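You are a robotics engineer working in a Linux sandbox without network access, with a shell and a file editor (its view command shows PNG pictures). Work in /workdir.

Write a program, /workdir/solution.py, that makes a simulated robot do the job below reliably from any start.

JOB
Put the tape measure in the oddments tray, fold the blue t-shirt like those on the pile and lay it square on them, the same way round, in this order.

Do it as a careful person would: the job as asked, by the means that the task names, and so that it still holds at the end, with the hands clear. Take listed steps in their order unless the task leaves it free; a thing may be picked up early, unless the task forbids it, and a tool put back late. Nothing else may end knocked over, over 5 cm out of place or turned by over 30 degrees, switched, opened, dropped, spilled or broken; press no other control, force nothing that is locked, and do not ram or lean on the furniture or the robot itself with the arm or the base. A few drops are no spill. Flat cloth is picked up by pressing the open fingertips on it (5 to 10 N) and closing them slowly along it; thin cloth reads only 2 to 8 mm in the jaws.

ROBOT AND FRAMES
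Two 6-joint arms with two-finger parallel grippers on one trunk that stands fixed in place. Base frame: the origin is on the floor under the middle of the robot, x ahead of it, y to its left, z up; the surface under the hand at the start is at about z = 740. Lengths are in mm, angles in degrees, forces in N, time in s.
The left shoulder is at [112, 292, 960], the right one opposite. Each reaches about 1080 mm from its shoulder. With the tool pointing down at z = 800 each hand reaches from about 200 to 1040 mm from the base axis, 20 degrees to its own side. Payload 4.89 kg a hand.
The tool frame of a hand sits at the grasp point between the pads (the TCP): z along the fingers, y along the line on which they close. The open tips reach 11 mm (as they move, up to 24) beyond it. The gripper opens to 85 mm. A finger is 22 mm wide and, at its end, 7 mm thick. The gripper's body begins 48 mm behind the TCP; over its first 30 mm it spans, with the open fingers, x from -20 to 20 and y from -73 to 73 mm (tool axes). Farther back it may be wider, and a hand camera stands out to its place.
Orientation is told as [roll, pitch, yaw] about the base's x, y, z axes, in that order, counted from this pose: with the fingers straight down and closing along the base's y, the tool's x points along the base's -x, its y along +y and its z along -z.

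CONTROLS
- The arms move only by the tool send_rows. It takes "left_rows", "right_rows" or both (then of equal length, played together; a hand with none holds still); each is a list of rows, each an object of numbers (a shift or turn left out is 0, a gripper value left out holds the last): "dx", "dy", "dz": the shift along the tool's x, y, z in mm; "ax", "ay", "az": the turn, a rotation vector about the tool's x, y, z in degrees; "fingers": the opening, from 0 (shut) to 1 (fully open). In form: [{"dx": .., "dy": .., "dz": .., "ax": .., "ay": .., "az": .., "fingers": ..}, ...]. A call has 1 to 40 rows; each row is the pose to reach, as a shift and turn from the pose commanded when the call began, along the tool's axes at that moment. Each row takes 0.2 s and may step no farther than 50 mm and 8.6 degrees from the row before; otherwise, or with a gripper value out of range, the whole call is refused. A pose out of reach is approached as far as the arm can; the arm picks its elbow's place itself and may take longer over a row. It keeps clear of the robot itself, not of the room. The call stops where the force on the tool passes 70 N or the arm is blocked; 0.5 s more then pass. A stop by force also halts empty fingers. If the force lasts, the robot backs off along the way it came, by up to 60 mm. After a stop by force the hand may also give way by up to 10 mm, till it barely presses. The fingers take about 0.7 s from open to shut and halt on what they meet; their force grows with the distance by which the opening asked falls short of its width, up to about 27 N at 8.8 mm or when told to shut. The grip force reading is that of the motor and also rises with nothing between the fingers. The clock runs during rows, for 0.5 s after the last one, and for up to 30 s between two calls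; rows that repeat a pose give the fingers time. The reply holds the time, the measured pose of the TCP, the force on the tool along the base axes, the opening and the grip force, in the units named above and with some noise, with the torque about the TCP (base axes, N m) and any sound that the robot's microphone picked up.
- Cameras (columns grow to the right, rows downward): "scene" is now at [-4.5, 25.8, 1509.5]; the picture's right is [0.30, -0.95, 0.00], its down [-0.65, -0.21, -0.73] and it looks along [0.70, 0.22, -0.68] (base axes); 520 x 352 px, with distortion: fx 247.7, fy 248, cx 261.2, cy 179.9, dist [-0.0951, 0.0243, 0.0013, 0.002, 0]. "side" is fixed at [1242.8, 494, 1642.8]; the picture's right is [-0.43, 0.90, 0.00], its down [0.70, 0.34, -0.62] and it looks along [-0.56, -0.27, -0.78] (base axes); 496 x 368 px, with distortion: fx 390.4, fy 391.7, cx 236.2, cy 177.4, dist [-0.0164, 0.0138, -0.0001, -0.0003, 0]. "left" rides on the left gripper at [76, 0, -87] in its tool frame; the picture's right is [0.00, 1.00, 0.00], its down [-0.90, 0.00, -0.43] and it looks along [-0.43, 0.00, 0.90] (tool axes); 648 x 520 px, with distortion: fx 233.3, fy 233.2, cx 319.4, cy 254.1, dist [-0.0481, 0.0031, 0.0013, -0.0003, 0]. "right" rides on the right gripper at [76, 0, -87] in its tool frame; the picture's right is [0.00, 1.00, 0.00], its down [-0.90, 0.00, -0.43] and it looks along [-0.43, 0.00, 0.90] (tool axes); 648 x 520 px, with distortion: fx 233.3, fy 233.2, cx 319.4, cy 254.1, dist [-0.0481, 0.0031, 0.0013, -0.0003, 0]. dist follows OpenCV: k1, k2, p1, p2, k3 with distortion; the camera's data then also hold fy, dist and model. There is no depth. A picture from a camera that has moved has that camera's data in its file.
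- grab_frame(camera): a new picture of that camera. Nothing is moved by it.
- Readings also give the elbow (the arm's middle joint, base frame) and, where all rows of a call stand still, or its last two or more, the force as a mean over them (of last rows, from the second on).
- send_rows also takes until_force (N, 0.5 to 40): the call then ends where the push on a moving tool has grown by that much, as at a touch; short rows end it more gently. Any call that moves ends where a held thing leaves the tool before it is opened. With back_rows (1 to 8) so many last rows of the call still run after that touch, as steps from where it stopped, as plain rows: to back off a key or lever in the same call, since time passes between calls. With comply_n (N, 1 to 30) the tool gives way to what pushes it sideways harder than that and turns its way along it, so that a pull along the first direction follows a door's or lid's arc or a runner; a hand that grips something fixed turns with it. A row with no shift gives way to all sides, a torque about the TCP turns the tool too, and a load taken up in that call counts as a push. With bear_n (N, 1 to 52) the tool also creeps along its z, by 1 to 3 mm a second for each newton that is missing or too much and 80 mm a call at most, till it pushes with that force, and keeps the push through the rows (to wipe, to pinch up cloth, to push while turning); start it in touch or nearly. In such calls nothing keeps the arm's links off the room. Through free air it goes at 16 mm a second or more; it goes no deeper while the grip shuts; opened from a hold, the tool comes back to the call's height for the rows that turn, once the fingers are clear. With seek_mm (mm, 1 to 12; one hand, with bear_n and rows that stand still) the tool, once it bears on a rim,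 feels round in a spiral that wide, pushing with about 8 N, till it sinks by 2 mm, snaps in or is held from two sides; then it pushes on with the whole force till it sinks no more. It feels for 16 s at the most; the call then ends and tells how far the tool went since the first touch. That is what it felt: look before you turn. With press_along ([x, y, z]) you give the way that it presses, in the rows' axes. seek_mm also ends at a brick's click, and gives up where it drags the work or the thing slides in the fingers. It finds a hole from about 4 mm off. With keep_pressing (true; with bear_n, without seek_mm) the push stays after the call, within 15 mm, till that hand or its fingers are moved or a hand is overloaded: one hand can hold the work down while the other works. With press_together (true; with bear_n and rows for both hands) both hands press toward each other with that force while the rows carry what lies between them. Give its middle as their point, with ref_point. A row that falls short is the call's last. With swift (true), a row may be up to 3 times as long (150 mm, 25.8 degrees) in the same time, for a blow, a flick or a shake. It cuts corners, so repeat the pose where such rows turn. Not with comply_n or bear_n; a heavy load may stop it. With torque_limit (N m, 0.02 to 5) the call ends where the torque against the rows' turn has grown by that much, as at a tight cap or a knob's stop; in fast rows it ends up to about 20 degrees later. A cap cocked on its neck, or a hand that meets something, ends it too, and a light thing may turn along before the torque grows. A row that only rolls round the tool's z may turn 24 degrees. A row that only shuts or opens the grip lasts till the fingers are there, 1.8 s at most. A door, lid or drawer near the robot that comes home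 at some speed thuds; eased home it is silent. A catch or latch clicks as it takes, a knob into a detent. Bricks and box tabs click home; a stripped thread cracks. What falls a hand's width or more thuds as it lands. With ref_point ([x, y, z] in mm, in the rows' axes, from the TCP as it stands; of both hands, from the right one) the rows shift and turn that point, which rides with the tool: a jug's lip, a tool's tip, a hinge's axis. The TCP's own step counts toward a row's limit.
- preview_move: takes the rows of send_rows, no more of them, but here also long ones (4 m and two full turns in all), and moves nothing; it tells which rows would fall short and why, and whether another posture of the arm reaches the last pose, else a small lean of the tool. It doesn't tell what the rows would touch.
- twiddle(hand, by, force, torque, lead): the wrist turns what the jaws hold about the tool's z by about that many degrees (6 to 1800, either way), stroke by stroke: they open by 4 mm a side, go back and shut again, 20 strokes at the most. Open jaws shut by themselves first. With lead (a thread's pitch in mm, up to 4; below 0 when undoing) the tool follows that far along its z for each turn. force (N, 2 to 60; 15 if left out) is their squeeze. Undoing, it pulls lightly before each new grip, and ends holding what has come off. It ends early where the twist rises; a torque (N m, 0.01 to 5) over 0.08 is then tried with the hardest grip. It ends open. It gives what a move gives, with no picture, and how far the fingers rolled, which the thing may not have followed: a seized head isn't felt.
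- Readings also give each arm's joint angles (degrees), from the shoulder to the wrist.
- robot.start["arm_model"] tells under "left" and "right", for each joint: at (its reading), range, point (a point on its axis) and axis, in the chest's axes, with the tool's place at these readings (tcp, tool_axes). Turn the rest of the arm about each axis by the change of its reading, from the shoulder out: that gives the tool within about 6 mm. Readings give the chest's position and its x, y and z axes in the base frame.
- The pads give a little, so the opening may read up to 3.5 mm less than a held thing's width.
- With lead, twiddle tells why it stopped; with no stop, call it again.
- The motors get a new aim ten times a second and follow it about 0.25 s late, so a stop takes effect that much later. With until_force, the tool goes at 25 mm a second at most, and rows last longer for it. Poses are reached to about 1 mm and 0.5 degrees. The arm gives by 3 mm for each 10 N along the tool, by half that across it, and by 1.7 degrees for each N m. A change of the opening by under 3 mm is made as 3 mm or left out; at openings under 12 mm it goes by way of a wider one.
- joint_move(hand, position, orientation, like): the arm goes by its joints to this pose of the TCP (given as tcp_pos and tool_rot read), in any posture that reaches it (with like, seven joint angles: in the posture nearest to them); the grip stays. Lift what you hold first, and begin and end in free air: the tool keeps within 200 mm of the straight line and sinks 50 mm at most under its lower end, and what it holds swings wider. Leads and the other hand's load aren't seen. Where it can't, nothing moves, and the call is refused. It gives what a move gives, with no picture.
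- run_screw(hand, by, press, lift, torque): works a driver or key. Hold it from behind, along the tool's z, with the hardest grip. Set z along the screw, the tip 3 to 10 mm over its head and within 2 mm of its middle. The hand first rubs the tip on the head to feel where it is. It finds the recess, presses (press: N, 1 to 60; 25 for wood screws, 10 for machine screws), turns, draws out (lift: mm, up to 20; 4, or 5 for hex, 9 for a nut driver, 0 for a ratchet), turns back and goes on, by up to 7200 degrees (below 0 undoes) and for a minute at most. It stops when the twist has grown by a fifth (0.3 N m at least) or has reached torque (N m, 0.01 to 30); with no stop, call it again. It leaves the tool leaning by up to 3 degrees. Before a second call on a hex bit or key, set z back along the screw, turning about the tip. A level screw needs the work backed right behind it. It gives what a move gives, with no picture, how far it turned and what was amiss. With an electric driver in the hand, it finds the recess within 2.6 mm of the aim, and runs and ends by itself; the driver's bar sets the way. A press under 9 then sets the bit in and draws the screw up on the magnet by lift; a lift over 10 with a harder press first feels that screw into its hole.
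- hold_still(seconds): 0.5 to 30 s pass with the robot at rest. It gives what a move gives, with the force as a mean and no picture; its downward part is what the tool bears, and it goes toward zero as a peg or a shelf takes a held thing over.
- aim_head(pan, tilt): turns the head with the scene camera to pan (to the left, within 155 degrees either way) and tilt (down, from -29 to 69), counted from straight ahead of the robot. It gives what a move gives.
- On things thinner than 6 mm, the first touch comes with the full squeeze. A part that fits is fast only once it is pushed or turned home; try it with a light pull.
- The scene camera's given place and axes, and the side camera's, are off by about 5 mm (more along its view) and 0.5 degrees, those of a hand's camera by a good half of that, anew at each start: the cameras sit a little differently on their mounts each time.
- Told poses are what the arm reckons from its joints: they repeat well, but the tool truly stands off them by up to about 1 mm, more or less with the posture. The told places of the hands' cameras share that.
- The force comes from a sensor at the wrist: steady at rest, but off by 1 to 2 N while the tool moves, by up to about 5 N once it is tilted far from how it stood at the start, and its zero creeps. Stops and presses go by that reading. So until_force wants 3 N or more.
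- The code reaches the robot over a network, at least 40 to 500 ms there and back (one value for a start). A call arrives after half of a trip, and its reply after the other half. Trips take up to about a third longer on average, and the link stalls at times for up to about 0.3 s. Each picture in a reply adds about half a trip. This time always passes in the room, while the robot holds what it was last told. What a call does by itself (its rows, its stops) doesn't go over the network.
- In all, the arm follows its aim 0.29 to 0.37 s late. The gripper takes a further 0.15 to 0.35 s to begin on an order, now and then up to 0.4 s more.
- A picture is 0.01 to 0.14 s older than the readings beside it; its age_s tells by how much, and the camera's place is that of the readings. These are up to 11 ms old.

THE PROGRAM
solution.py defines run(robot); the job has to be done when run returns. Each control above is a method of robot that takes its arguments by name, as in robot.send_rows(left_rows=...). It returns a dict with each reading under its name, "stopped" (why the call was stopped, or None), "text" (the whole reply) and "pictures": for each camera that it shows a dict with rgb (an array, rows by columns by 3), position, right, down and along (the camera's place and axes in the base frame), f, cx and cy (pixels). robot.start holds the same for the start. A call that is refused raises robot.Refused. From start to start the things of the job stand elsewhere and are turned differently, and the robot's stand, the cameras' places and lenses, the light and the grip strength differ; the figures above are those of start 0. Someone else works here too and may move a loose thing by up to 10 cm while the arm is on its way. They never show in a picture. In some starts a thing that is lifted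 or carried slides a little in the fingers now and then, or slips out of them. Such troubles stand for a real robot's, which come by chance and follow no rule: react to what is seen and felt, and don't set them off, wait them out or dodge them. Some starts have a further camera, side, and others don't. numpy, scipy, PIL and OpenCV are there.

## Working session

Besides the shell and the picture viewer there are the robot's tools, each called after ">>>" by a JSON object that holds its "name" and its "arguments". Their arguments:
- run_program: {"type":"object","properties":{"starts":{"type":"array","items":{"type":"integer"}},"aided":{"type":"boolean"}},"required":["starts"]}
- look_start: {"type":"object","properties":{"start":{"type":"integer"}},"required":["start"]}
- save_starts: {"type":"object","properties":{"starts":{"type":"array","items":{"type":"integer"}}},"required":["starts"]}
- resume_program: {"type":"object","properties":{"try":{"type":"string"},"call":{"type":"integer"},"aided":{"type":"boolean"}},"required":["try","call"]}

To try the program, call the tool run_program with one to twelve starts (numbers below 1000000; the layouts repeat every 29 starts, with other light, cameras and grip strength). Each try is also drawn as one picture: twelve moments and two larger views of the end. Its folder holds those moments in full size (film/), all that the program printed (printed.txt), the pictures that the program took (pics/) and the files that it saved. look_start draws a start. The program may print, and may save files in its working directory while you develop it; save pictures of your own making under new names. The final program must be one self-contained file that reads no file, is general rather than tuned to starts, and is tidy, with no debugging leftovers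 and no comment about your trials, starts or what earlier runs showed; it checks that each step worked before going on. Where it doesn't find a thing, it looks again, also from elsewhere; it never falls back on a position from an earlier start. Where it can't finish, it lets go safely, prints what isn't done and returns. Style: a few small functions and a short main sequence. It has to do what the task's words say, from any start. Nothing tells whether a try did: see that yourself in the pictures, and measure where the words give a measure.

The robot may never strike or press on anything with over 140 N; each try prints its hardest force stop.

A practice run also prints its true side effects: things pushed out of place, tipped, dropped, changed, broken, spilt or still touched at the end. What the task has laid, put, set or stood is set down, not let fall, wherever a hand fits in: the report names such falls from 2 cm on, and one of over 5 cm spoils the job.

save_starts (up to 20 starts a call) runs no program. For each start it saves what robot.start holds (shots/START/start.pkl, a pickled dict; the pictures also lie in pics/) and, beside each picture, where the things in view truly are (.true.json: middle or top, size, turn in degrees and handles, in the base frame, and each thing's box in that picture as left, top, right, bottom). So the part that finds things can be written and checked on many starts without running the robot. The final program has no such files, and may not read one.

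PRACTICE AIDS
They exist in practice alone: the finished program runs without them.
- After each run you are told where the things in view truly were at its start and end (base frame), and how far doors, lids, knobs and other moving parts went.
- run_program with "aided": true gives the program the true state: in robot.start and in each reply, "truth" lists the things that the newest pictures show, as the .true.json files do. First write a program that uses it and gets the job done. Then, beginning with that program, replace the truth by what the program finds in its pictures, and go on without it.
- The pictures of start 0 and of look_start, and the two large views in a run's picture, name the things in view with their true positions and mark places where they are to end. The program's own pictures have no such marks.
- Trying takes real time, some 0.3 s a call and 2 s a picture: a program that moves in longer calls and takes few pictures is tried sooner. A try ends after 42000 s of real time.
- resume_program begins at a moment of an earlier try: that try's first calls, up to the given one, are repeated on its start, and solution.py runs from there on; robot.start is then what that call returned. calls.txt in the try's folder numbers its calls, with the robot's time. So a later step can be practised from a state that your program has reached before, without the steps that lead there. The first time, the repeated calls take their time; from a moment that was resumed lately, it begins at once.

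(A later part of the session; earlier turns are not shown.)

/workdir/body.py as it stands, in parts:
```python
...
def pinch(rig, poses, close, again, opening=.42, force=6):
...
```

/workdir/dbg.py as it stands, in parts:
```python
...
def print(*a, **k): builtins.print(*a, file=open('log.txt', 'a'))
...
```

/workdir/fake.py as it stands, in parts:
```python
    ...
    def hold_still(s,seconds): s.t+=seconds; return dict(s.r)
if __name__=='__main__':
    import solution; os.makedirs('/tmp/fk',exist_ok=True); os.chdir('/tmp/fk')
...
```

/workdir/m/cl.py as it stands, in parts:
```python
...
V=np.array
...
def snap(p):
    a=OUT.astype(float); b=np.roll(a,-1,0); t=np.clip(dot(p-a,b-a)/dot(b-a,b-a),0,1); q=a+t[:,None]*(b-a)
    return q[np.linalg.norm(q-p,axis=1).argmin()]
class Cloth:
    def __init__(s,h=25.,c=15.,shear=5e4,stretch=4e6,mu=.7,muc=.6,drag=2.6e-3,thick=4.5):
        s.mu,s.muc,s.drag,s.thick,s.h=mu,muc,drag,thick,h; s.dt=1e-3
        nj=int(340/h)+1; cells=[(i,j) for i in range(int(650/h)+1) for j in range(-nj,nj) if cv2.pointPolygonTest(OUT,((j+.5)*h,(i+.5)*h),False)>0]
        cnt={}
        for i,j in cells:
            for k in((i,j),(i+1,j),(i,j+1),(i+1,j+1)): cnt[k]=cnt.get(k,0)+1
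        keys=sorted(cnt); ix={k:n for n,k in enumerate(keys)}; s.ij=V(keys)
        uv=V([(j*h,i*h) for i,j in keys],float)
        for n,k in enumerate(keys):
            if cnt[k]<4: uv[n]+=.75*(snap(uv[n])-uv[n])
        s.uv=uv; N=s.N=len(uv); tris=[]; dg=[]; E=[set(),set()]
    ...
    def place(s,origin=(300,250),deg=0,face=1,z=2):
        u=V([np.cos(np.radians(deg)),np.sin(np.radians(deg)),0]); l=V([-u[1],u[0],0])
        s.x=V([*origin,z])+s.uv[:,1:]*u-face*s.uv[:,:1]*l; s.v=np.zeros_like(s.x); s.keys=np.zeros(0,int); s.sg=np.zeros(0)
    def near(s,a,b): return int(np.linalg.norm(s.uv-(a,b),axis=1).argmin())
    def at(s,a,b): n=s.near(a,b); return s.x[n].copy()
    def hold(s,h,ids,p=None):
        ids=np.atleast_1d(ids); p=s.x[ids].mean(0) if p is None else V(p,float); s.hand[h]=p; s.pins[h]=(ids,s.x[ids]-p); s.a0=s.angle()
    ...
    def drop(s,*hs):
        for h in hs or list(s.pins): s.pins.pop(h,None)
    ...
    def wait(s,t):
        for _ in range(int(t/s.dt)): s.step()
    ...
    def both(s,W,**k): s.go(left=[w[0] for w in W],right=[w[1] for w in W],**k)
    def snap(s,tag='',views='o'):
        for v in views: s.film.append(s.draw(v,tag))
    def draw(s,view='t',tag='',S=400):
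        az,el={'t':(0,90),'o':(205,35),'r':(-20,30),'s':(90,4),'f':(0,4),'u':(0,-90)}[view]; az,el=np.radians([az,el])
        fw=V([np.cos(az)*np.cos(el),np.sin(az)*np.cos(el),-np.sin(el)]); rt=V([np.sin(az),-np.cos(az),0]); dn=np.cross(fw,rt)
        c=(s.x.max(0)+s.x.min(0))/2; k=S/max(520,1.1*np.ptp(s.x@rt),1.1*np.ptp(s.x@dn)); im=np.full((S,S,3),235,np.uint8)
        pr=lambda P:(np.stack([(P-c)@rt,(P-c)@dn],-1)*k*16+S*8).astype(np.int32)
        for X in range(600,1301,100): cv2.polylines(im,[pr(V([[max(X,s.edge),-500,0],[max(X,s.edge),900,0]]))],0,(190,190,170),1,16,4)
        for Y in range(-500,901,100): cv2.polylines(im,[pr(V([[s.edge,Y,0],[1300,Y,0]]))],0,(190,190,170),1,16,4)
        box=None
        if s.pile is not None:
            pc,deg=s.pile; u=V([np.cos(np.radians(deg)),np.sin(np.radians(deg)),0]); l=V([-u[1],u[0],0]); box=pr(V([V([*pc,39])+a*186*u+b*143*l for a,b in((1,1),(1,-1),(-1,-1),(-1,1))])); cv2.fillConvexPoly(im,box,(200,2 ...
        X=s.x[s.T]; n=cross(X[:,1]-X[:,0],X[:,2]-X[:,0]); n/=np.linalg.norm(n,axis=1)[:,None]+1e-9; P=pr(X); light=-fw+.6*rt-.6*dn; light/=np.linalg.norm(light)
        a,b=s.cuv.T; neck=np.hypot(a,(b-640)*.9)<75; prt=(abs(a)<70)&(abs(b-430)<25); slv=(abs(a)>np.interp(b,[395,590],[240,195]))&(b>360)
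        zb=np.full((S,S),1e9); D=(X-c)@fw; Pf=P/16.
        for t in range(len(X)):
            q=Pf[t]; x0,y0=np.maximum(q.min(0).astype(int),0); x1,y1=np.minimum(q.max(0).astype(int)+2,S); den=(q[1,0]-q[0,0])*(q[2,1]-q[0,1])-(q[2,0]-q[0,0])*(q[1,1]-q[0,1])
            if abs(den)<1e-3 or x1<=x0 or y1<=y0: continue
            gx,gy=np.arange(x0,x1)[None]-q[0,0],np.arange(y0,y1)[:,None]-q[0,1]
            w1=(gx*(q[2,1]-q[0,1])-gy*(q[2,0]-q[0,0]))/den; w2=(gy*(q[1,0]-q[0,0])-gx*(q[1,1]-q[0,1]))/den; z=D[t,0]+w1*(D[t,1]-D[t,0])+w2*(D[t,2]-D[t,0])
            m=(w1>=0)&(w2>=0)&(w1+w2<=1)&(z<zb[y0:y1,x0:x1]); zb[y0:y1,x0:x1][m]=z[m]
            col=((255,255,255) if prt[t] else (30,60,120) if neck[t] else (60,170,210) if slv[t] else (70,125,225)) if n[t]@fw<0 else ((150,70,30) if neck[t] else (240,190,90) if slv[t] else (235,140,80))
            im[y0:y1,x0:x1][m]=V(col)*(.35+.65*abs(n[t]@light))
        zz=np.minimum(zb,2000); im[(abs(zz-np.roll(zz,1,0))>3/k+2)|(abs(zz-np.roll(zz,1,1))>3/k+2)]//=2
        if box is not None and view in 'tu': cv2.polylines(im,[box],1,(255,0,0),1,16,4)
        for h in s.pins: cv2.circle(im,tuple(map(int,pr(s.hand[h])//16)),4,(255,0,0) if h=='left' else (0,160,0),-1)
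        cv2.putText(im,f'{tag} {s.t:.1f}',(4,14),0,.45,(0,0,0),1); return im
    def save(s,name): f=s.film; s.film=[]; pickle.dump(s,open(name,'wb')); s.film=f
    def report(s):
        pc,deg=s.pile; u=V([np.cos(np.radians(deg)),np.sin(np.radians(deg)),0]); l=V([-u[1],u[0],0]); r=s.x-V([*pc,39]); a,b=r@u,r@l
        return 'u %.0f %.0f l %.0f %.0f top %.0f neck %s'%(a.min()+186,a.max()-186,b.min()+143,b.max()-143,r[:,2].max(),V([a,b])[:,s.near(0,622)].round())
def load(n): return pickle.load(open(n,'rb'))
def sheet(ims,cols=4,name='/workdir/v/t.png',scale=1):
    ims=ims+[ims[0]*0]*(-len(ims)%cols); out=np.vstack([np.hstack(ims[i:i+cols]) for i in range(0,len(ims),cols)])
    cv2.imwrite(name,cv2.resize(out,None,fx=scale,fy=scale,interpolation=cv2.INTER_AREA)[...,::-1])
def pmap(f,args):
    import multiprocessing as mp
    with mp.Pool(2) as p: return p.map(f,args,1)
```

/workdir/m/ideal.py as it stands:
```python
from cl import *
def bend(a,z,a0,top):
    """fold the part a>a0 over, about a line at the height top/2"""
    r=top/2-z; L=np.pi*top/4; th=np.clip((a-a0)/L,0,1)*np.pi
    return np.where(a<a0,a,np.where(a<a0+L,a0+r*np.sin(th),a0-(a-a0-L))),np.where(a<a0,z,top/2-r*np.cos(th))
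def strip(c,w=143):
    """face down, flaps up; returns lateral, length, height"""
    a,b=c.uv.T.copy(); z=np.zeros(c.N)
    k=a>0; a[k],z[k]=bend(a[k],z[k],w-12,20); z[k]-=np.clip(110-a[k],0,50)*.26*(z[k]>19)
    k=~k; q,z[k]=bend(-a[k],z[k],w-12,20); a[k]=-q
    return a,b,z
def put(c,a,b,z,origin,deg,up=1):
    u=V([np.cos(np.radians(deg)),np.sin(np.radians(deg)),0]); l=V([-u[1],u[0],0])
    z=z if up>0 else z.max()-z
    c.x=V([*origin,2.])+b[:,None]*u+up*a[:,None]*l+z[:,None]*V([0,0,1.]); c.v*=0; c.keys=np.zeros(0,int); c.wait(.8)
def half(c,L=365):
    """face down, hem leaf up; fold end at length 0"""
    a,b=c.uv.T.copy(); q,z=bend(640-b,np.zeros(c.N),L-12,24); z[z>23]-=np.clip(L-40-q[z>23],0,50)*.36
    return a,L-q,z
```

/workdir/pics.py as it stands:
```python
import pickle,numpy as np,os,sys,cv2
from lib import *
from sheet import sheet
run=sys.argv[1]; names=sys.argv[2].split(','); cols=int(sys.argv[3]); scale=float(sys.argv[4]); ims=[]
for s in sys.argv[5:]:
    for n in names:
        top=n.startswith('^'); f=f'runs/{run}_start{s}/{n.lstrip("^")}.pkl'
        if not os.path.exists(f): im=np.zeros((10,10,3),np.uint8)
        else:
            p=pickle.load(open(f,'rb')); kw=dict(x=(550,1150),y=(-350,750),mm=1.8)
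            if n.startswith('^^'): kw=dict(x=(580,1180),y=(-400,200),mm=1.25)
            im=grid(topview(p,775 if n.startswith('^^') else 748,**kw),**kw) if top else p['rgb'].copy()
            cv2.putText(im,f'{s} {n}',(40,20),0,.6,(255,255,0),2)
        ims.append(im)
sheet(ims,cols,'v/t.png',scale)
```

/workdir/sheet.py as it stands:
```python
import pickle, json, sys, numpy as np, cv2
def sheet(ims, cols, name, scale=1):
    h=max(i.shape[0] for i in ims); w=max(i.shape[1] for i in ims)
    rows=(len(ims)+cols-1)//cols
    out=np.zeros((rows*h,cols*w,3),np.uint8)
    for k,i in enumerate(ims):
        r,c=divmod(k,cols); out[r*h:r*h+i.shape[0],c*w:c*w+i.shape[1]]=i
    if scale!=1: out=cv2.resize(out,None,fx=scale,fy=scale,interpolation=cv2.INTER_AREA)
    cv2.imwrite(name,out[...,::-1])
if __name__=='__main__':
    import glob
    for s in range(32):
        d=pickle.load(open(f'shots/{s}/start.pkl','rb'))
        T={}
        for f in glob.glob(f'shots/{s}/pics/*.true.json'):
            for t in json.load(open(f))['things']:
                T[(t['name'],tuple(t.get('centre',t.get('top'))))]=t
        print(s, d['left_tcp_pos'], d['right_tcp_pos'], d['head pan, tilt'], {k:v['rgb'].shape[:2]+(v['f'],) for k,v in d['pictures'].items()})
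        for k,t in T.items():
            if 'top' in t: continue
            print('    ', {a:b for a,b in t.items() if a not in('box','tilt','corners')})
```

```bash
cd /workdir/m; cat > q.py <<'E'
from ideal import *
H=lambda t:V([np.cos(np.radians(t)),np.sin(np.radians(t)),0])
I=lambda p:np.round(p).astype(int).tolist()
def hang(kw,pile,edge=600,cy=250):
    c=Cloth(**kw); c.edge=0; c.place((620,cy),0,1)
    c.hold('left',c.near(-228,15)); c.hold('right',c.near(228,15)); c.w=c.hand['left'][1]-cy-5; c.cy=cy
    c.both(across(c,[(800,350),(800,690)]),speed=60); c.edge=edge; c.pile=pile
    c.both(across(c,[(edge-8,690)]),after=1.); return c
def across(c,way): return [(V([x,c.cy+c.w,h]),V([x,c.cy-c.w,h])) for x,h in way]
def lay1(c,out,back,log):
    e=c.edge; c.both(across(c,[(e+x,h) for x,h in out]),speed=40); log.append('b neck %s'%I(c.at(0,622)-[e,c.cy,0])); c.snap('b','s')
    c.both(across(c,[(e+x,h) for x,h in back]),speed=42); c.drop(); c.wait(.5)
    c.far=[c.x[abs(c.x[:,1]-c.cy-s*195)<15,0].max() for s in(1,-1)]
    log.append('c fold %s hem %s neck %s'%(I(V(c.far)-e),I(c.at(-256,0)-[e,c.cy,0]),I(c.at(0,622)-[e,c.cy,0])))
def flip(c,way,log,xf=30):
    e=c.edge; pc,py=c.pile; cy=c.cy
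    for h,s,f in zip(('left','right'),(1,-1),c.far): c.pinch(h,(f-16,cy+s*210))
    c.w=(c.hand['left'][1]-c.hand['right'][1])/2-2; xf+=e
    c.both(across(c,[(e+300,200),(e+300,420)]),speed=45,after=0); c.line=pc[1]+143+30+72; c.cy=c.line-143
    c.both(across(c,[(xf+way[0][0],430)]),speed=45,after=1.1); log.append('d hem %s neck %s'%(I(c.at(-256,0)-[xf,c.cy,0]),I(c.at(0,622)-[xf,c.cy,0])))
    W=across(c,[(xf+x,h) for x,h in way]); W[-1][1][2]+=39*(abs(xf-pc[0])<210)
    c.both(W,speed=40,snaps=(.6,)); c.drop(); c.wait(.5); c.snap('e','u'); c.near_=c.x[abs(c.x[:,1]-c.line)<15,0].min()
    log.append('e hem %s %s neck %s'%tuple(I(p-[c.near_,c.cy,0]) for p in(c.at(-256,0),c.at(256,0),c.at(0,622))))
def zig(c,log,g=262,layers=9,way=((49,468),(-140,280),(0,145),(130,22)),pull=3,dz=0):
    pc,py=V([*c.pile[0],39.]),c.pile[1]; c.pinch('left',(c.near_+20,c.line)); log.append('G %s'%c.pinch('right',(c.near_+g,c.line),r=15,layers=layers))
    d=g-20+pull
    def O(l,h): return pc-164*H(py)+l*H(py+90)+[0,0,h],pc+(d-164)*H(py)+l*H(py+90)+[0,0,h+dz*min(h/300,1)]
    c.both([(c.hand['left']+[0,-10,70],c.hand['right']+[0,-10,70]),O(70,300),O(way[0][0],510)],speed=45,after=1.3); c.snap('g','s')
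    c.both([O(*q) for q in way[:2]],speed=35,after=.9); c.both([O(*q) for q in way[2:]],speed=35); c.drop(); c.wait(.6); c.snap('m','t'); log.append(c.report())
def f(kw):
    log=[str(kw)]; c=hang(kw,((850,-170),0)); lay1(c,[(-8,662),(110,585),(378,280)],[(230,125),(98,16)],log)
    flip(c,[(400,385),(200,205),(60,85),(0,18)],log); zig(c,log); print(*log,sep='\n  '); return c.film
KW=[dict(c=cc,shear=sh,h=21.3) for cc,sh in((13,5e4),(18,5e4),(15,1.5e4),(22,1e5))]
if __name__=='__main__': sheet(sum(pmap(f,KW),[]),5,scale=.8)
E
time python3 q.py
```

```text
real	2m9.848s
user	4m11.153s
sys	0m0.566s
```

View /workdir/v/t.png

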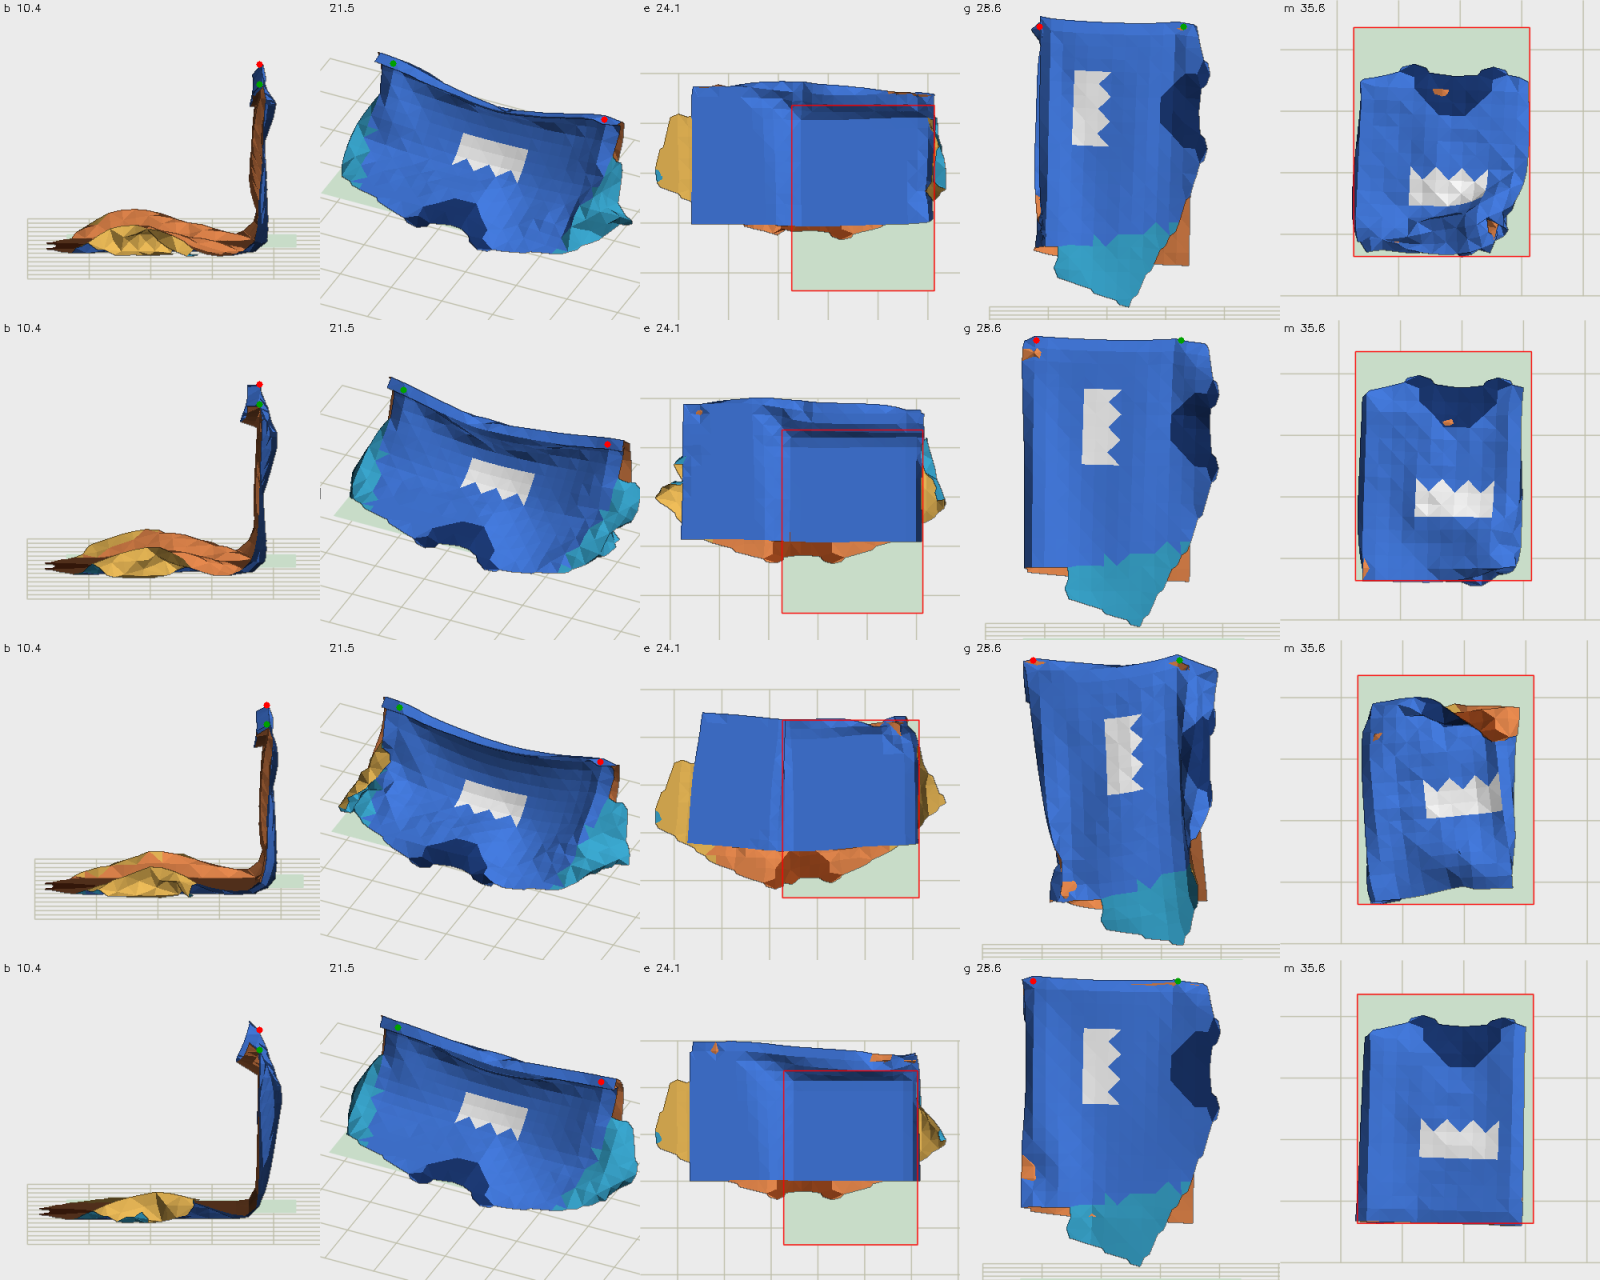

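```bash
cd /workdir/m; sed -i 's/^HALF=.*/HALF=[(0,0),(256,0),(240,425),(283,402),(335,545),(195,632),(68,682),(35,666),(0,662)]/; s/range(int(650\/h)+1)/range(int(690\/h)+1)/; s/s.near(0,622)/s.near(0,662)/; s/(b-640)\*.9/(b-682)*.9/; s/abs(b-430)<25/abs(b-462)<25/; s/\[395,590\],\[240,195\]))&(b>360)/[425,632],[240,195]))\&(b>390)/' cl.py; sed -i 's/q,z=bend(640-b/q,z=bend(682-b/' ideal.py; sed -i 's/(0,622)/(0,662)/g; s/print(\*log,sep=.\\n  .)/print(*log,sep="\\n  ",flush=True)/; s/^KW=.*/KW=[dict(c=cc,shear=sh,h=22.7) for cc,sh in((13,2e4),(18,2e4),(15,.8e4),(20,5e4))]/' q.py; time python3 q.py
```

```text
{'c': 18, 'shear': 20000.0, 'h': 22.7}
  b neck [30, 0, 2]
  c fold [324, 326] hem [84, 243, 33] neck [30, 0, 2]
  d hem [384, 242, 214] neck [370, 12, 40]
  e hem [233, 240, 2] [236, -241, 26] neck [359, 13, 40]
  G [[-136, 522]]
  u -109 20 l 1 24 top 48 neck [194. -16.]
{'c': 13, 'shear': 20000.0, 'h': 22.7}
  b neck [37, 0, 2]
  c fold [323, 323] hem [72, 241, 35] neck [37, 0, 2]
  d hem [375, 238, 204] neck [387, 0, 45]
  e hem [235, 239, 2] [244, -241, 30] neck [407, 8, 23]
  G [[-182, 522], [-136, 522], [-159, 0]]
  u 2 -1 l 9 36 top 73 neck [177.  -8.]
{'c': 15, 'shear': 8000.0, 'h': 22.7}
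  b neck [-12, 0, -69]
  c fold [336, 334] hem [92, 244, 41] neck [-8, 0, -69]
  d hem [373, 228, 207] neck [358, 18, 40]
  e hem [186, 204, 3] [241, -241, 28] neck [390, 9, 44]
  G [[-159, 522]]
  u -107 -51 l 20 10 top 61 neck [  6. -45.]
{'c': 20, 'shear': 50000.0, 'h': 22.7}
  b neck [-2, 0, -19]
  c fold [353, 352] hem [73, 250, 6] neck [-2, 0, -19]
  d hem [371, 246, 182] neck [408, -1, 75]
  e hem [280, 240, 2] [291, -241, 26] neck [361, 6, 40]
  G [[-159, 568], [-159, 23]]
  u -24 -6 l 14 55 top 46 neck [166. -35.]
real	1m53.065s
user	3m38.760s
sys	0m0.348s
```

View /workdir/v/t.png

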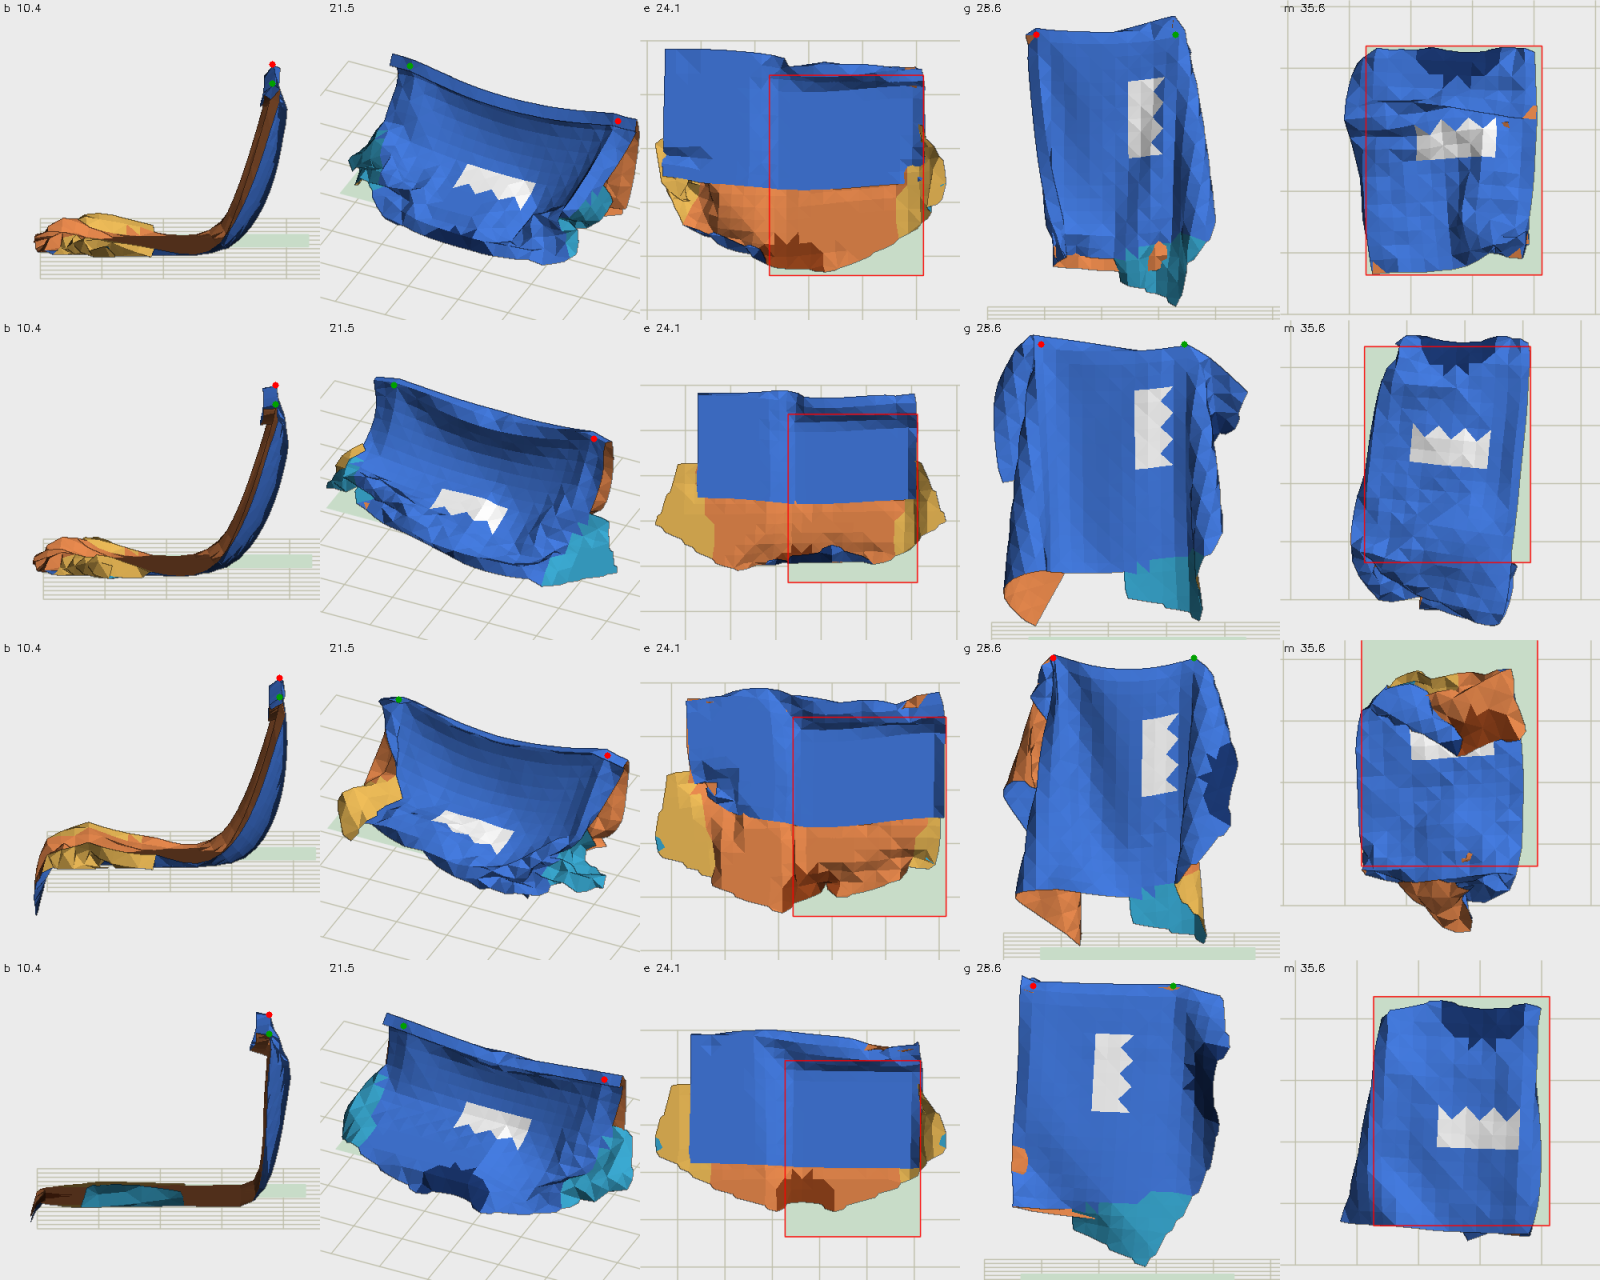

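```bash
cd /workdir; python3 pics.py 007 b_scene,d_scene 4 0.9 1 4 7 9 14 18
```

```text
(no output)
```

View /workdir/v/t.png

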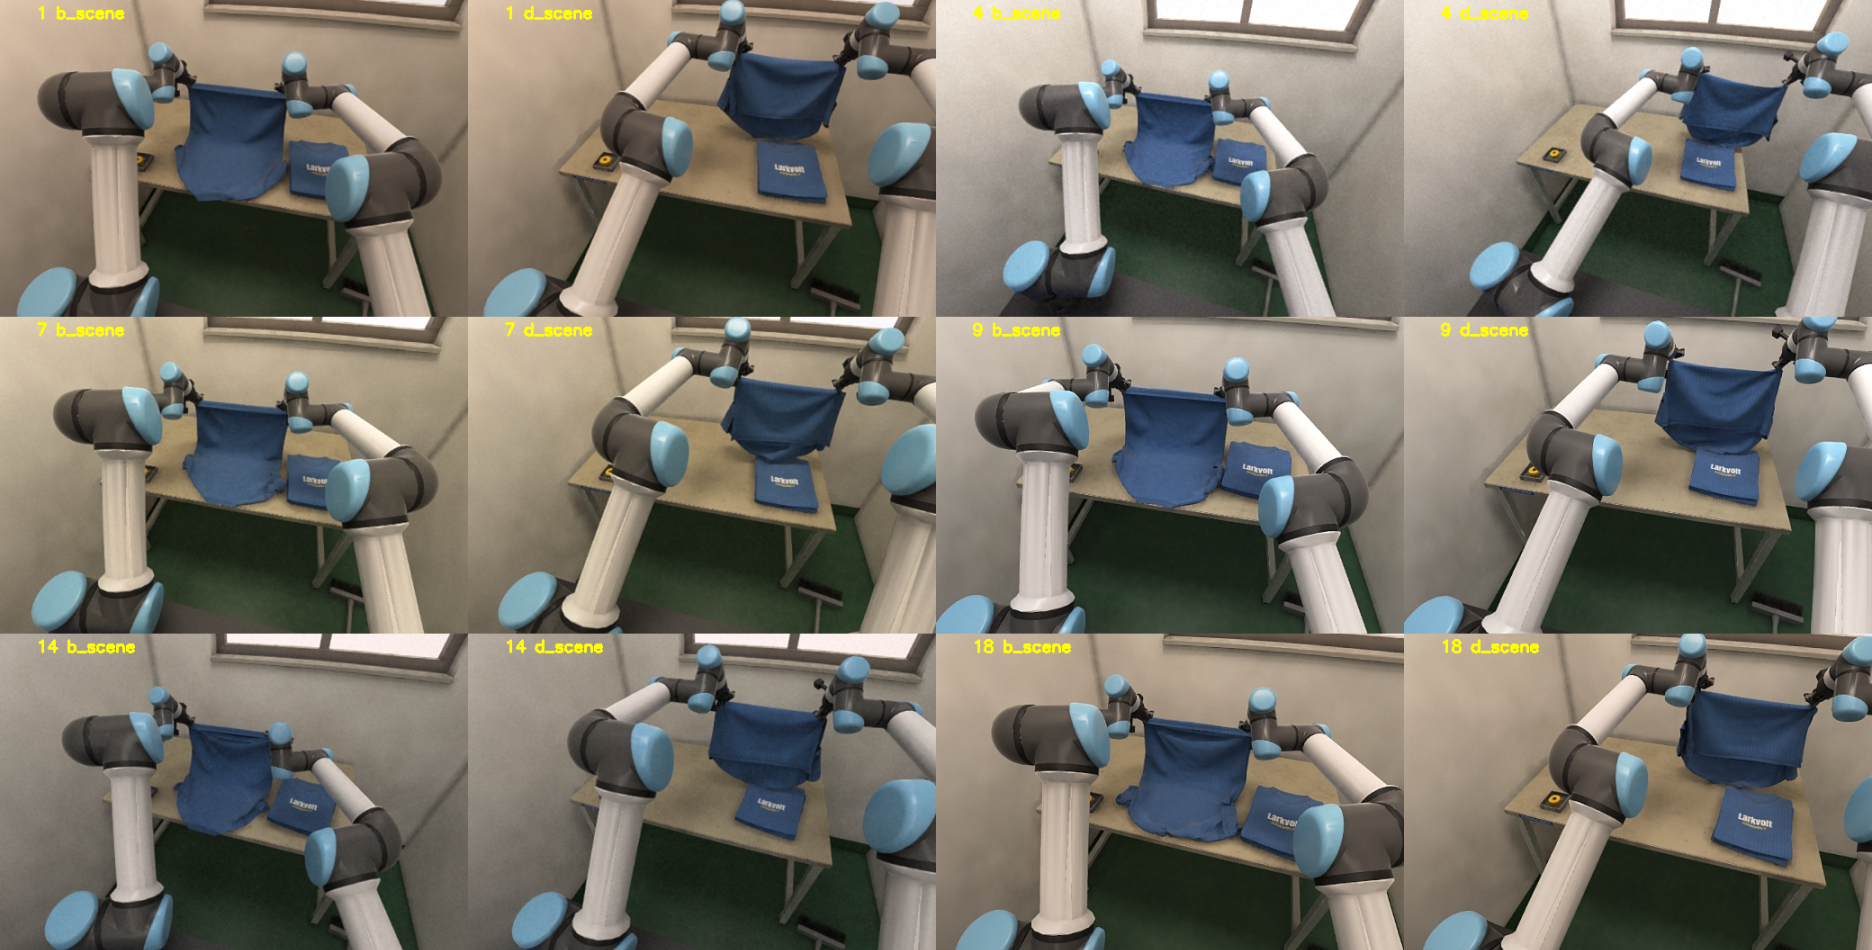

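```bash
cd /workdir/m; cat > q1.py <<'E'
from q import *
KW=[dict(c=cc,shear=sh,h=22.7) for cc,sh in((18,2e4),(20,5e4),(15,3e4),(17,3.5e4))]
def f0(i):
    c=hang(KW[i],((850,-170),0)); c.save(f'h{i}.pkl')
def f(A):
    i,out,back=A; c=load(f'h{i}.pkl'); log=[str(A)]; e=c.edge
    c.both(across(c,[(e+x,h) for x,h in out]),speed=40); n=c.at(0,662); log.append('b neck %s'%I(n-[e,c.cy,0])); c.snap('b','s')
    x=n[0]-e+30+22
    c.both(across(c,[(e+X,h) for X,h in back]+[(e+x+130,130),(e+x,16)]),speed=42,snaps=()); c.drop(); c.wait(.5); c.snap('c','s'); c.snap('c','t')
    c.far=[c.x[abs(c.x[:,1]-c.cy-s*195)<15,0].max() for s in(1,-1)]
    log.append('c fold %s hem %s neck %s'%(I(V(c.far)-e),I(c.at(-256,0)-[e,c.cy,0]),I(c.at(0,662)-[e,c.cy,0]))); print(*log,flush=True); c.save(f'c{i}_{len(back)}.pkl'); return c.film
if __name__=='__main__':
    pmap(f0,range(4))
    out=[(-8,662),(110,600),(378,350)]
    sheet(sum(pmap(f,[(i,out,b) for i in range(4) for b in([(378,280)],[(385,250),(330,215)])]),[]),6,scale=.7)
E
time python3 q1.py
```

```text
(0, [(-8, 662), (110, 600), (378, 350)], [(378, 280)]) b neck [17, 0, 5] c fold [342, 342] hem [52, 248, 15] neck [17, 0, 4]
(0, [(-8, 662), (110, 600), (378, 350)], [(385, 250), (330, 215)]) b neck [17, 0, 5] c fold [342, 343] hem [52, 248, 15] neck [17, 0, 4]
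(1, [(-8, 662), (110, 600), (378, 350)], [(385, 250), (330, 215)]) b neck [-2, 0, -18] c fold [333, 332] hem [30, 248, 20] neck [-2, 0, -18]
(1, [(-8, 662), (110, 600), (378, 350)], [(378, 280)]) b neck [-2, 0, -18] c fold [333, 333] hem [31, 248, 17] neck [-2, 0, -18]
(2, [(-8, 662), (110, 600), (378, 350)], [(378, 280)]) b neck [25, 0, 2] c fold [350, 350] hem [65, 248, 3] neck [28, 0, 3]
(2, [(-8, 662), (110, 600), (378, 350)], [(385, 250), (330, 215)]) b neck [25, 0, 2] c fold [350, 350] hem [58, 248, 17] neck [28, 0, 2]
(3, [(-8, 662), (110, 600), (378, 350)], [(378, 280)]) b neck [28, 0, 2] c fold [351, 351] hem [59, 249, 12] neck [29, 0, 2]
(3, [(-8, 662), (110, 600), (378, 350)], [(385, 250), (330, 215)]) b neck [28, 0, 2] c fold [351, 351] hem [58, 248, 12] neck [29, 0, 2]
real	1m0.138s
user	1m56.279s
sys	0m0.305s
```

View /workdir/v/t.png

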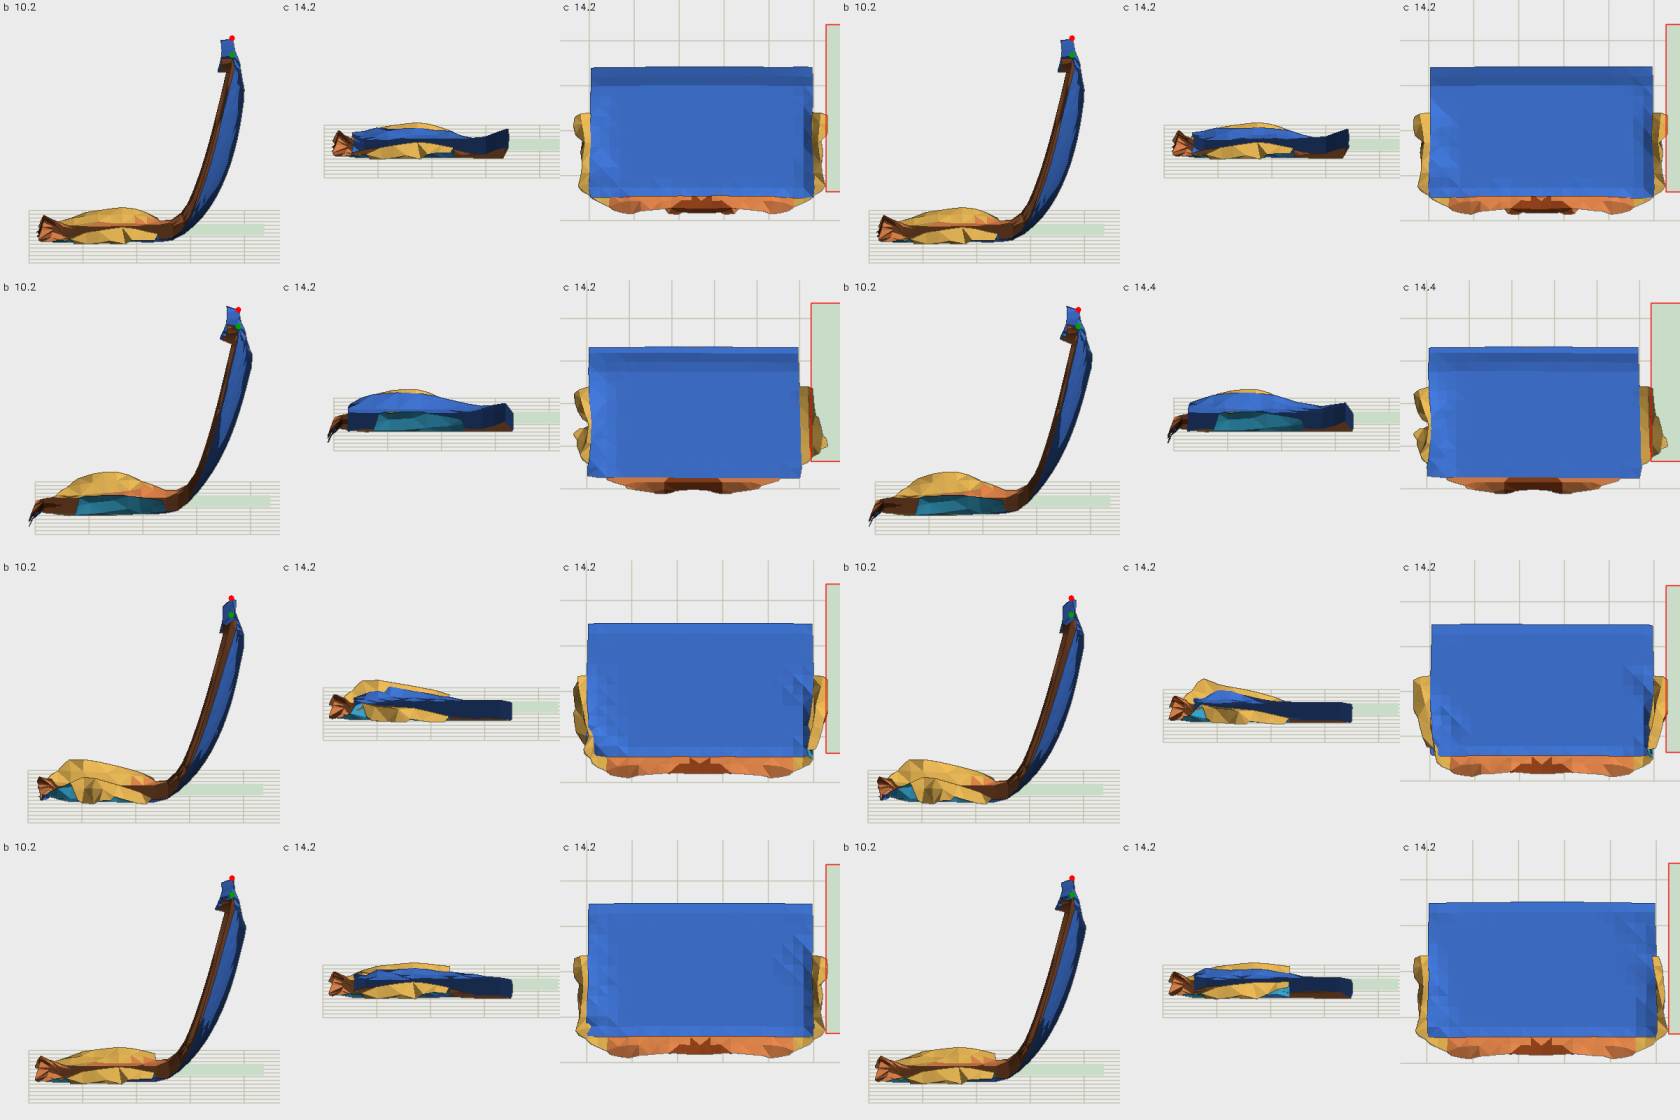

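```bash
cd /workdir/m; cat > q2.py <<'E'
from q import *
def f(A):
    i,k,way=A; c=load(f'c{i}_1.pkl'); log=[str(A)]; flip(c,way,log,xf=20); print(*log,flush=True); c.save(f'e{i}_{k}.pkl'); return c.film[-1:]+[c.draw('t')]
W=[[(400,385),(200,205),(60,85),(0,18)],[(400,385),(290,310),(120,160),(0,18)],[(380,400),(330,330),(130,175),(0,18)],[(430,385),(330,320),(120,150),(0,18)]]
if __name__=='__main__':
    sheet(sum(pmap(f,[(i,k,w) for i in (0,1,3) for k,w in enumerate(W)]),[]),8,scale=.6)
E
time python3 q2.py | sort
```

```text
(0, 0, [(400, 385), (200, 205), (60, 85), (0, 18)]) d hem [378, 238, 168] neck [396, 0, 68] e hem [281, 236, 2] [235, -241, 28] neck [357, 6, 40]
(0, 1, [(400, 385), (290, 310), (120, 160), (0, 18)]) d hem [378, 238, 168] neck [396, 0, 68] e hem [271, 236, 2] [229, -241, 28] neck [355, 11, 40]
(0, 2, [(380, 400), (330, 330), (130, 175), (0, 18)]) d hem [357, 239, 169] neck [376, -1, 67] e hem [279, 236, 2] [237, -234, 38] neck [356, 7, 42]
(0, 3, [(430, 385), (330, 320), (120, 150), (0, 18)]) d hem [408, 238, 169] neck [427, -1, 67] e hem [271, 238, 2] [222, -241, 30] neck [381, 6, 40]
(1, 0, [(400, 385), (200, 205), (60, 85), (0, 18)]) d hem [375, 246, 155] neck [412, 0, 99] e hem [306, 239, 2] [305, -241, 25] neck [338, 3, 45]
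(1, 1, [(400, 385), (290, 310), (120, 160), (0, 18)]) d hem [375, 246, 155] neck [412, 0, 99] e hem [309, 233, 2] [310, -240, 32] neck [327, 0, 46]
(1, 2, [(380, 400), (330, 330), (130, 175), (0, 18)]) d hem [346, 244, 155] neck [391, 0, 99] e hem [309, 238, 2] [305, -241, 24] neck [338, 6, 45]
(1, 3, [(430, 385), (330, 320), (120, 150), (0, 18)]) d hem [400, 245, 155] neck [443, 1, 99] e hem [312, 237, 2] [307, -241, 23] neck [340, 7, 45]
(3, 0, [(400, 385), (200, 205), (60, 85), (0, 18)]) d hem [360, 239, 164] neck [416, 0, 73] e hem [276, 238, 2] [277, -241, 25] neck [342, 8, 40]
(3, 1, [(400, 385), (290, 310), (120, 160), (0, 18)]) d hem [360, 239, 164] neck [416, 0, 73] e hem [279, 236, 2] [282, -241, 22] neck [348, 7, 40]
(3, 2, [(380, 400), (330, 330), (130, 175), (0, 18)]) d hem [339, 239, 164] neck [396, 0, 74] e hem [275, 238, 2] [277, -241, 25] neck [342, 9, 40]
(3, 3, [(430, 385), (330, 320), (120, 150), (0, 18)]) d hem [392, 239, 164] neck [446, 0, 73] e hem [282, 238, 2] [279, -241, 24] neck [345, 7, 40]
real	1m54.034s
user	3m28.457s
sys	0m0.405s
```

View /workdir/v/t.png

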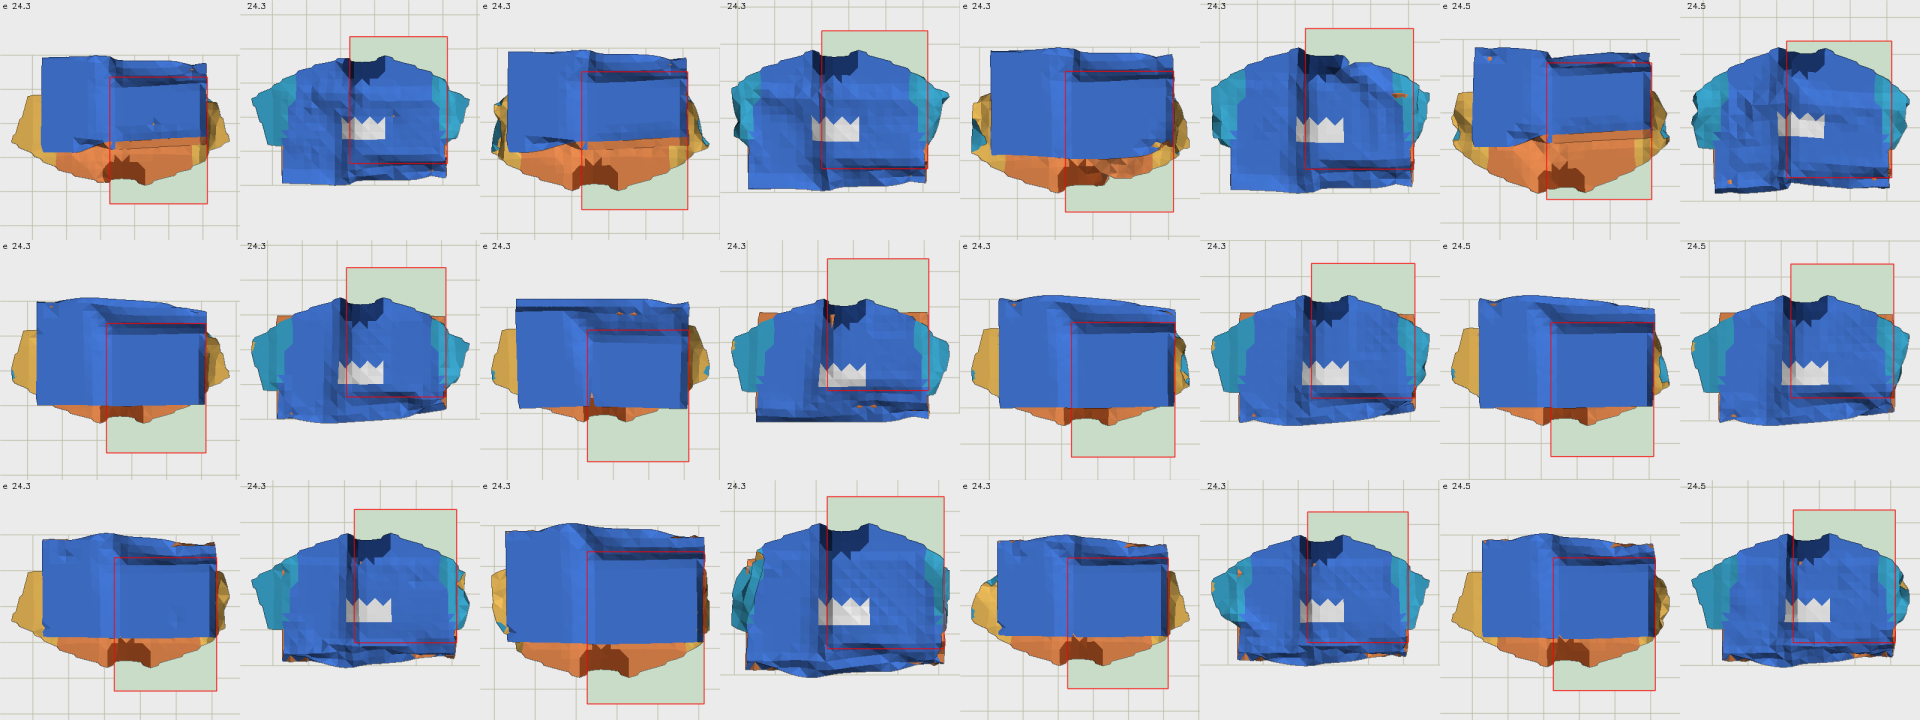

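```bash
cd /workdir; for s in 0 1 2 5 7 9 10 14 18; do grep -E "^(x1|fhang|flipped)" runs/007_start$s/log.txt | sed -E 's/F\[[^]]*\]//g; s/t=[0-9.]+//' | tr '\n' ' ' | cut -c1-260; echo; done; python3 pics.py 007 d,e 4 0.9 0 1 2 9
```

```text
x1 977.0 632.0 -63.74713910792278 fhang   l [977, 140, 1163] lean 45  gap 2.7@26.9 | r [979, -267, 1168] lean 45  gap 2.7@26.9 flipped   l [630, 144, 759] lean 20  gap 2.7@26.9 | r [631, -270, 759] lean 20  gap 2.7@26.5 

x1 1026.0 626.0 -87.56926994947919 fhang   l [1027, 116, 1165] lean 49  gap 3.2@32.6 | r [1028, -291, 1168] lean 45  gap 2.8@32.9 flipped   l [626, 119, 758] lean 20  gap 3.2@33.0 | r [625, -292, 759] lean 20  gap 2.8@33.3 

x1 1028.0 628.0 -7.586208693284306 fhang   l [1029, 198, 1164] lean 45  gap 3.2@29.7 | r [1028, -212, 1167] lean 45  gap 2.0@29.8 flipped   l [628, 200, 758] lean 20  gap 3.2@30.1 | r [628, -215, 759] lean 20  gap 2.0@29.8 

x1 1030.0 630.0 -84.0 fhang   l [1032, 122, 1169] lean 49  gap 2.0@42.0 | r [1031, -289, 1168] lean 45  gap 2.0@41.7 flipped   l [631, 123, 757] lean 20  gap 2.0@41.8 | r [630, -291, 797] lean 20  gap 2.0@41.9 

x1 973.0 628.0 -120.18007588039075 fhang   l [971, 85, 1170] lean 45  gap 2.1@20.2 | r [973, -325, 1170] lean 45  gap 3.2@20.8 flipped   l [629, 86, 758] lean 20  gap 2.1@21.1 | r [627, -326, 758] lean 20  gap 3.2@20.8 

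x1 1063.9501277162858 678.0 -93.54534797075549 fhang   l [1064, 112, 1166] lean 61  gap 1.6@20.8 | r [1065, -299, 1166] lean 46  gap 1.6@21.0 flipped   l [679, 113, 757] lean 20  gap 1.6@21.0 | r [679, -299, 757] lean 20  gap 1.6@20.5 

x1 1021.0 676.0 -97.46911964433083 fhang   l [1023, 107, 1165] lean 49  gap 2.1@39.4 | r [1022, -304, 1165] lean 45  gap 2.1@41.7 flipped   l [675, 110, 759] lean 20  gap 2.1@39.8 | r [677, -301, 758] lean 20  gap 2.1@41.9 

x1 973.0 628.0 43.99127734587822 fhang   l [975, 250, 1166] lean 45  gap 2.9@20.8 | r [973, -161, 1166] lean 45  gap 3.8@21.2 flipped   l [628, 250, 759] lean 20  gap 2.9@20.8 | r [629, -161, 759] lean 20  gap 3.8@20.8 

x1 1030.0 630.0 -72.50276931803728 fhang   l [1030, 132, 1163] lean 49  gap 3.5@4.7 | r [1032, -280, 1162] lean 45  gap 2.0@43.6 flipped   l [630, 134, 758] lean 20  gap 3.5@4.4 | r [630, -276, 797] lean 20  gap 2.0@43.4 
```

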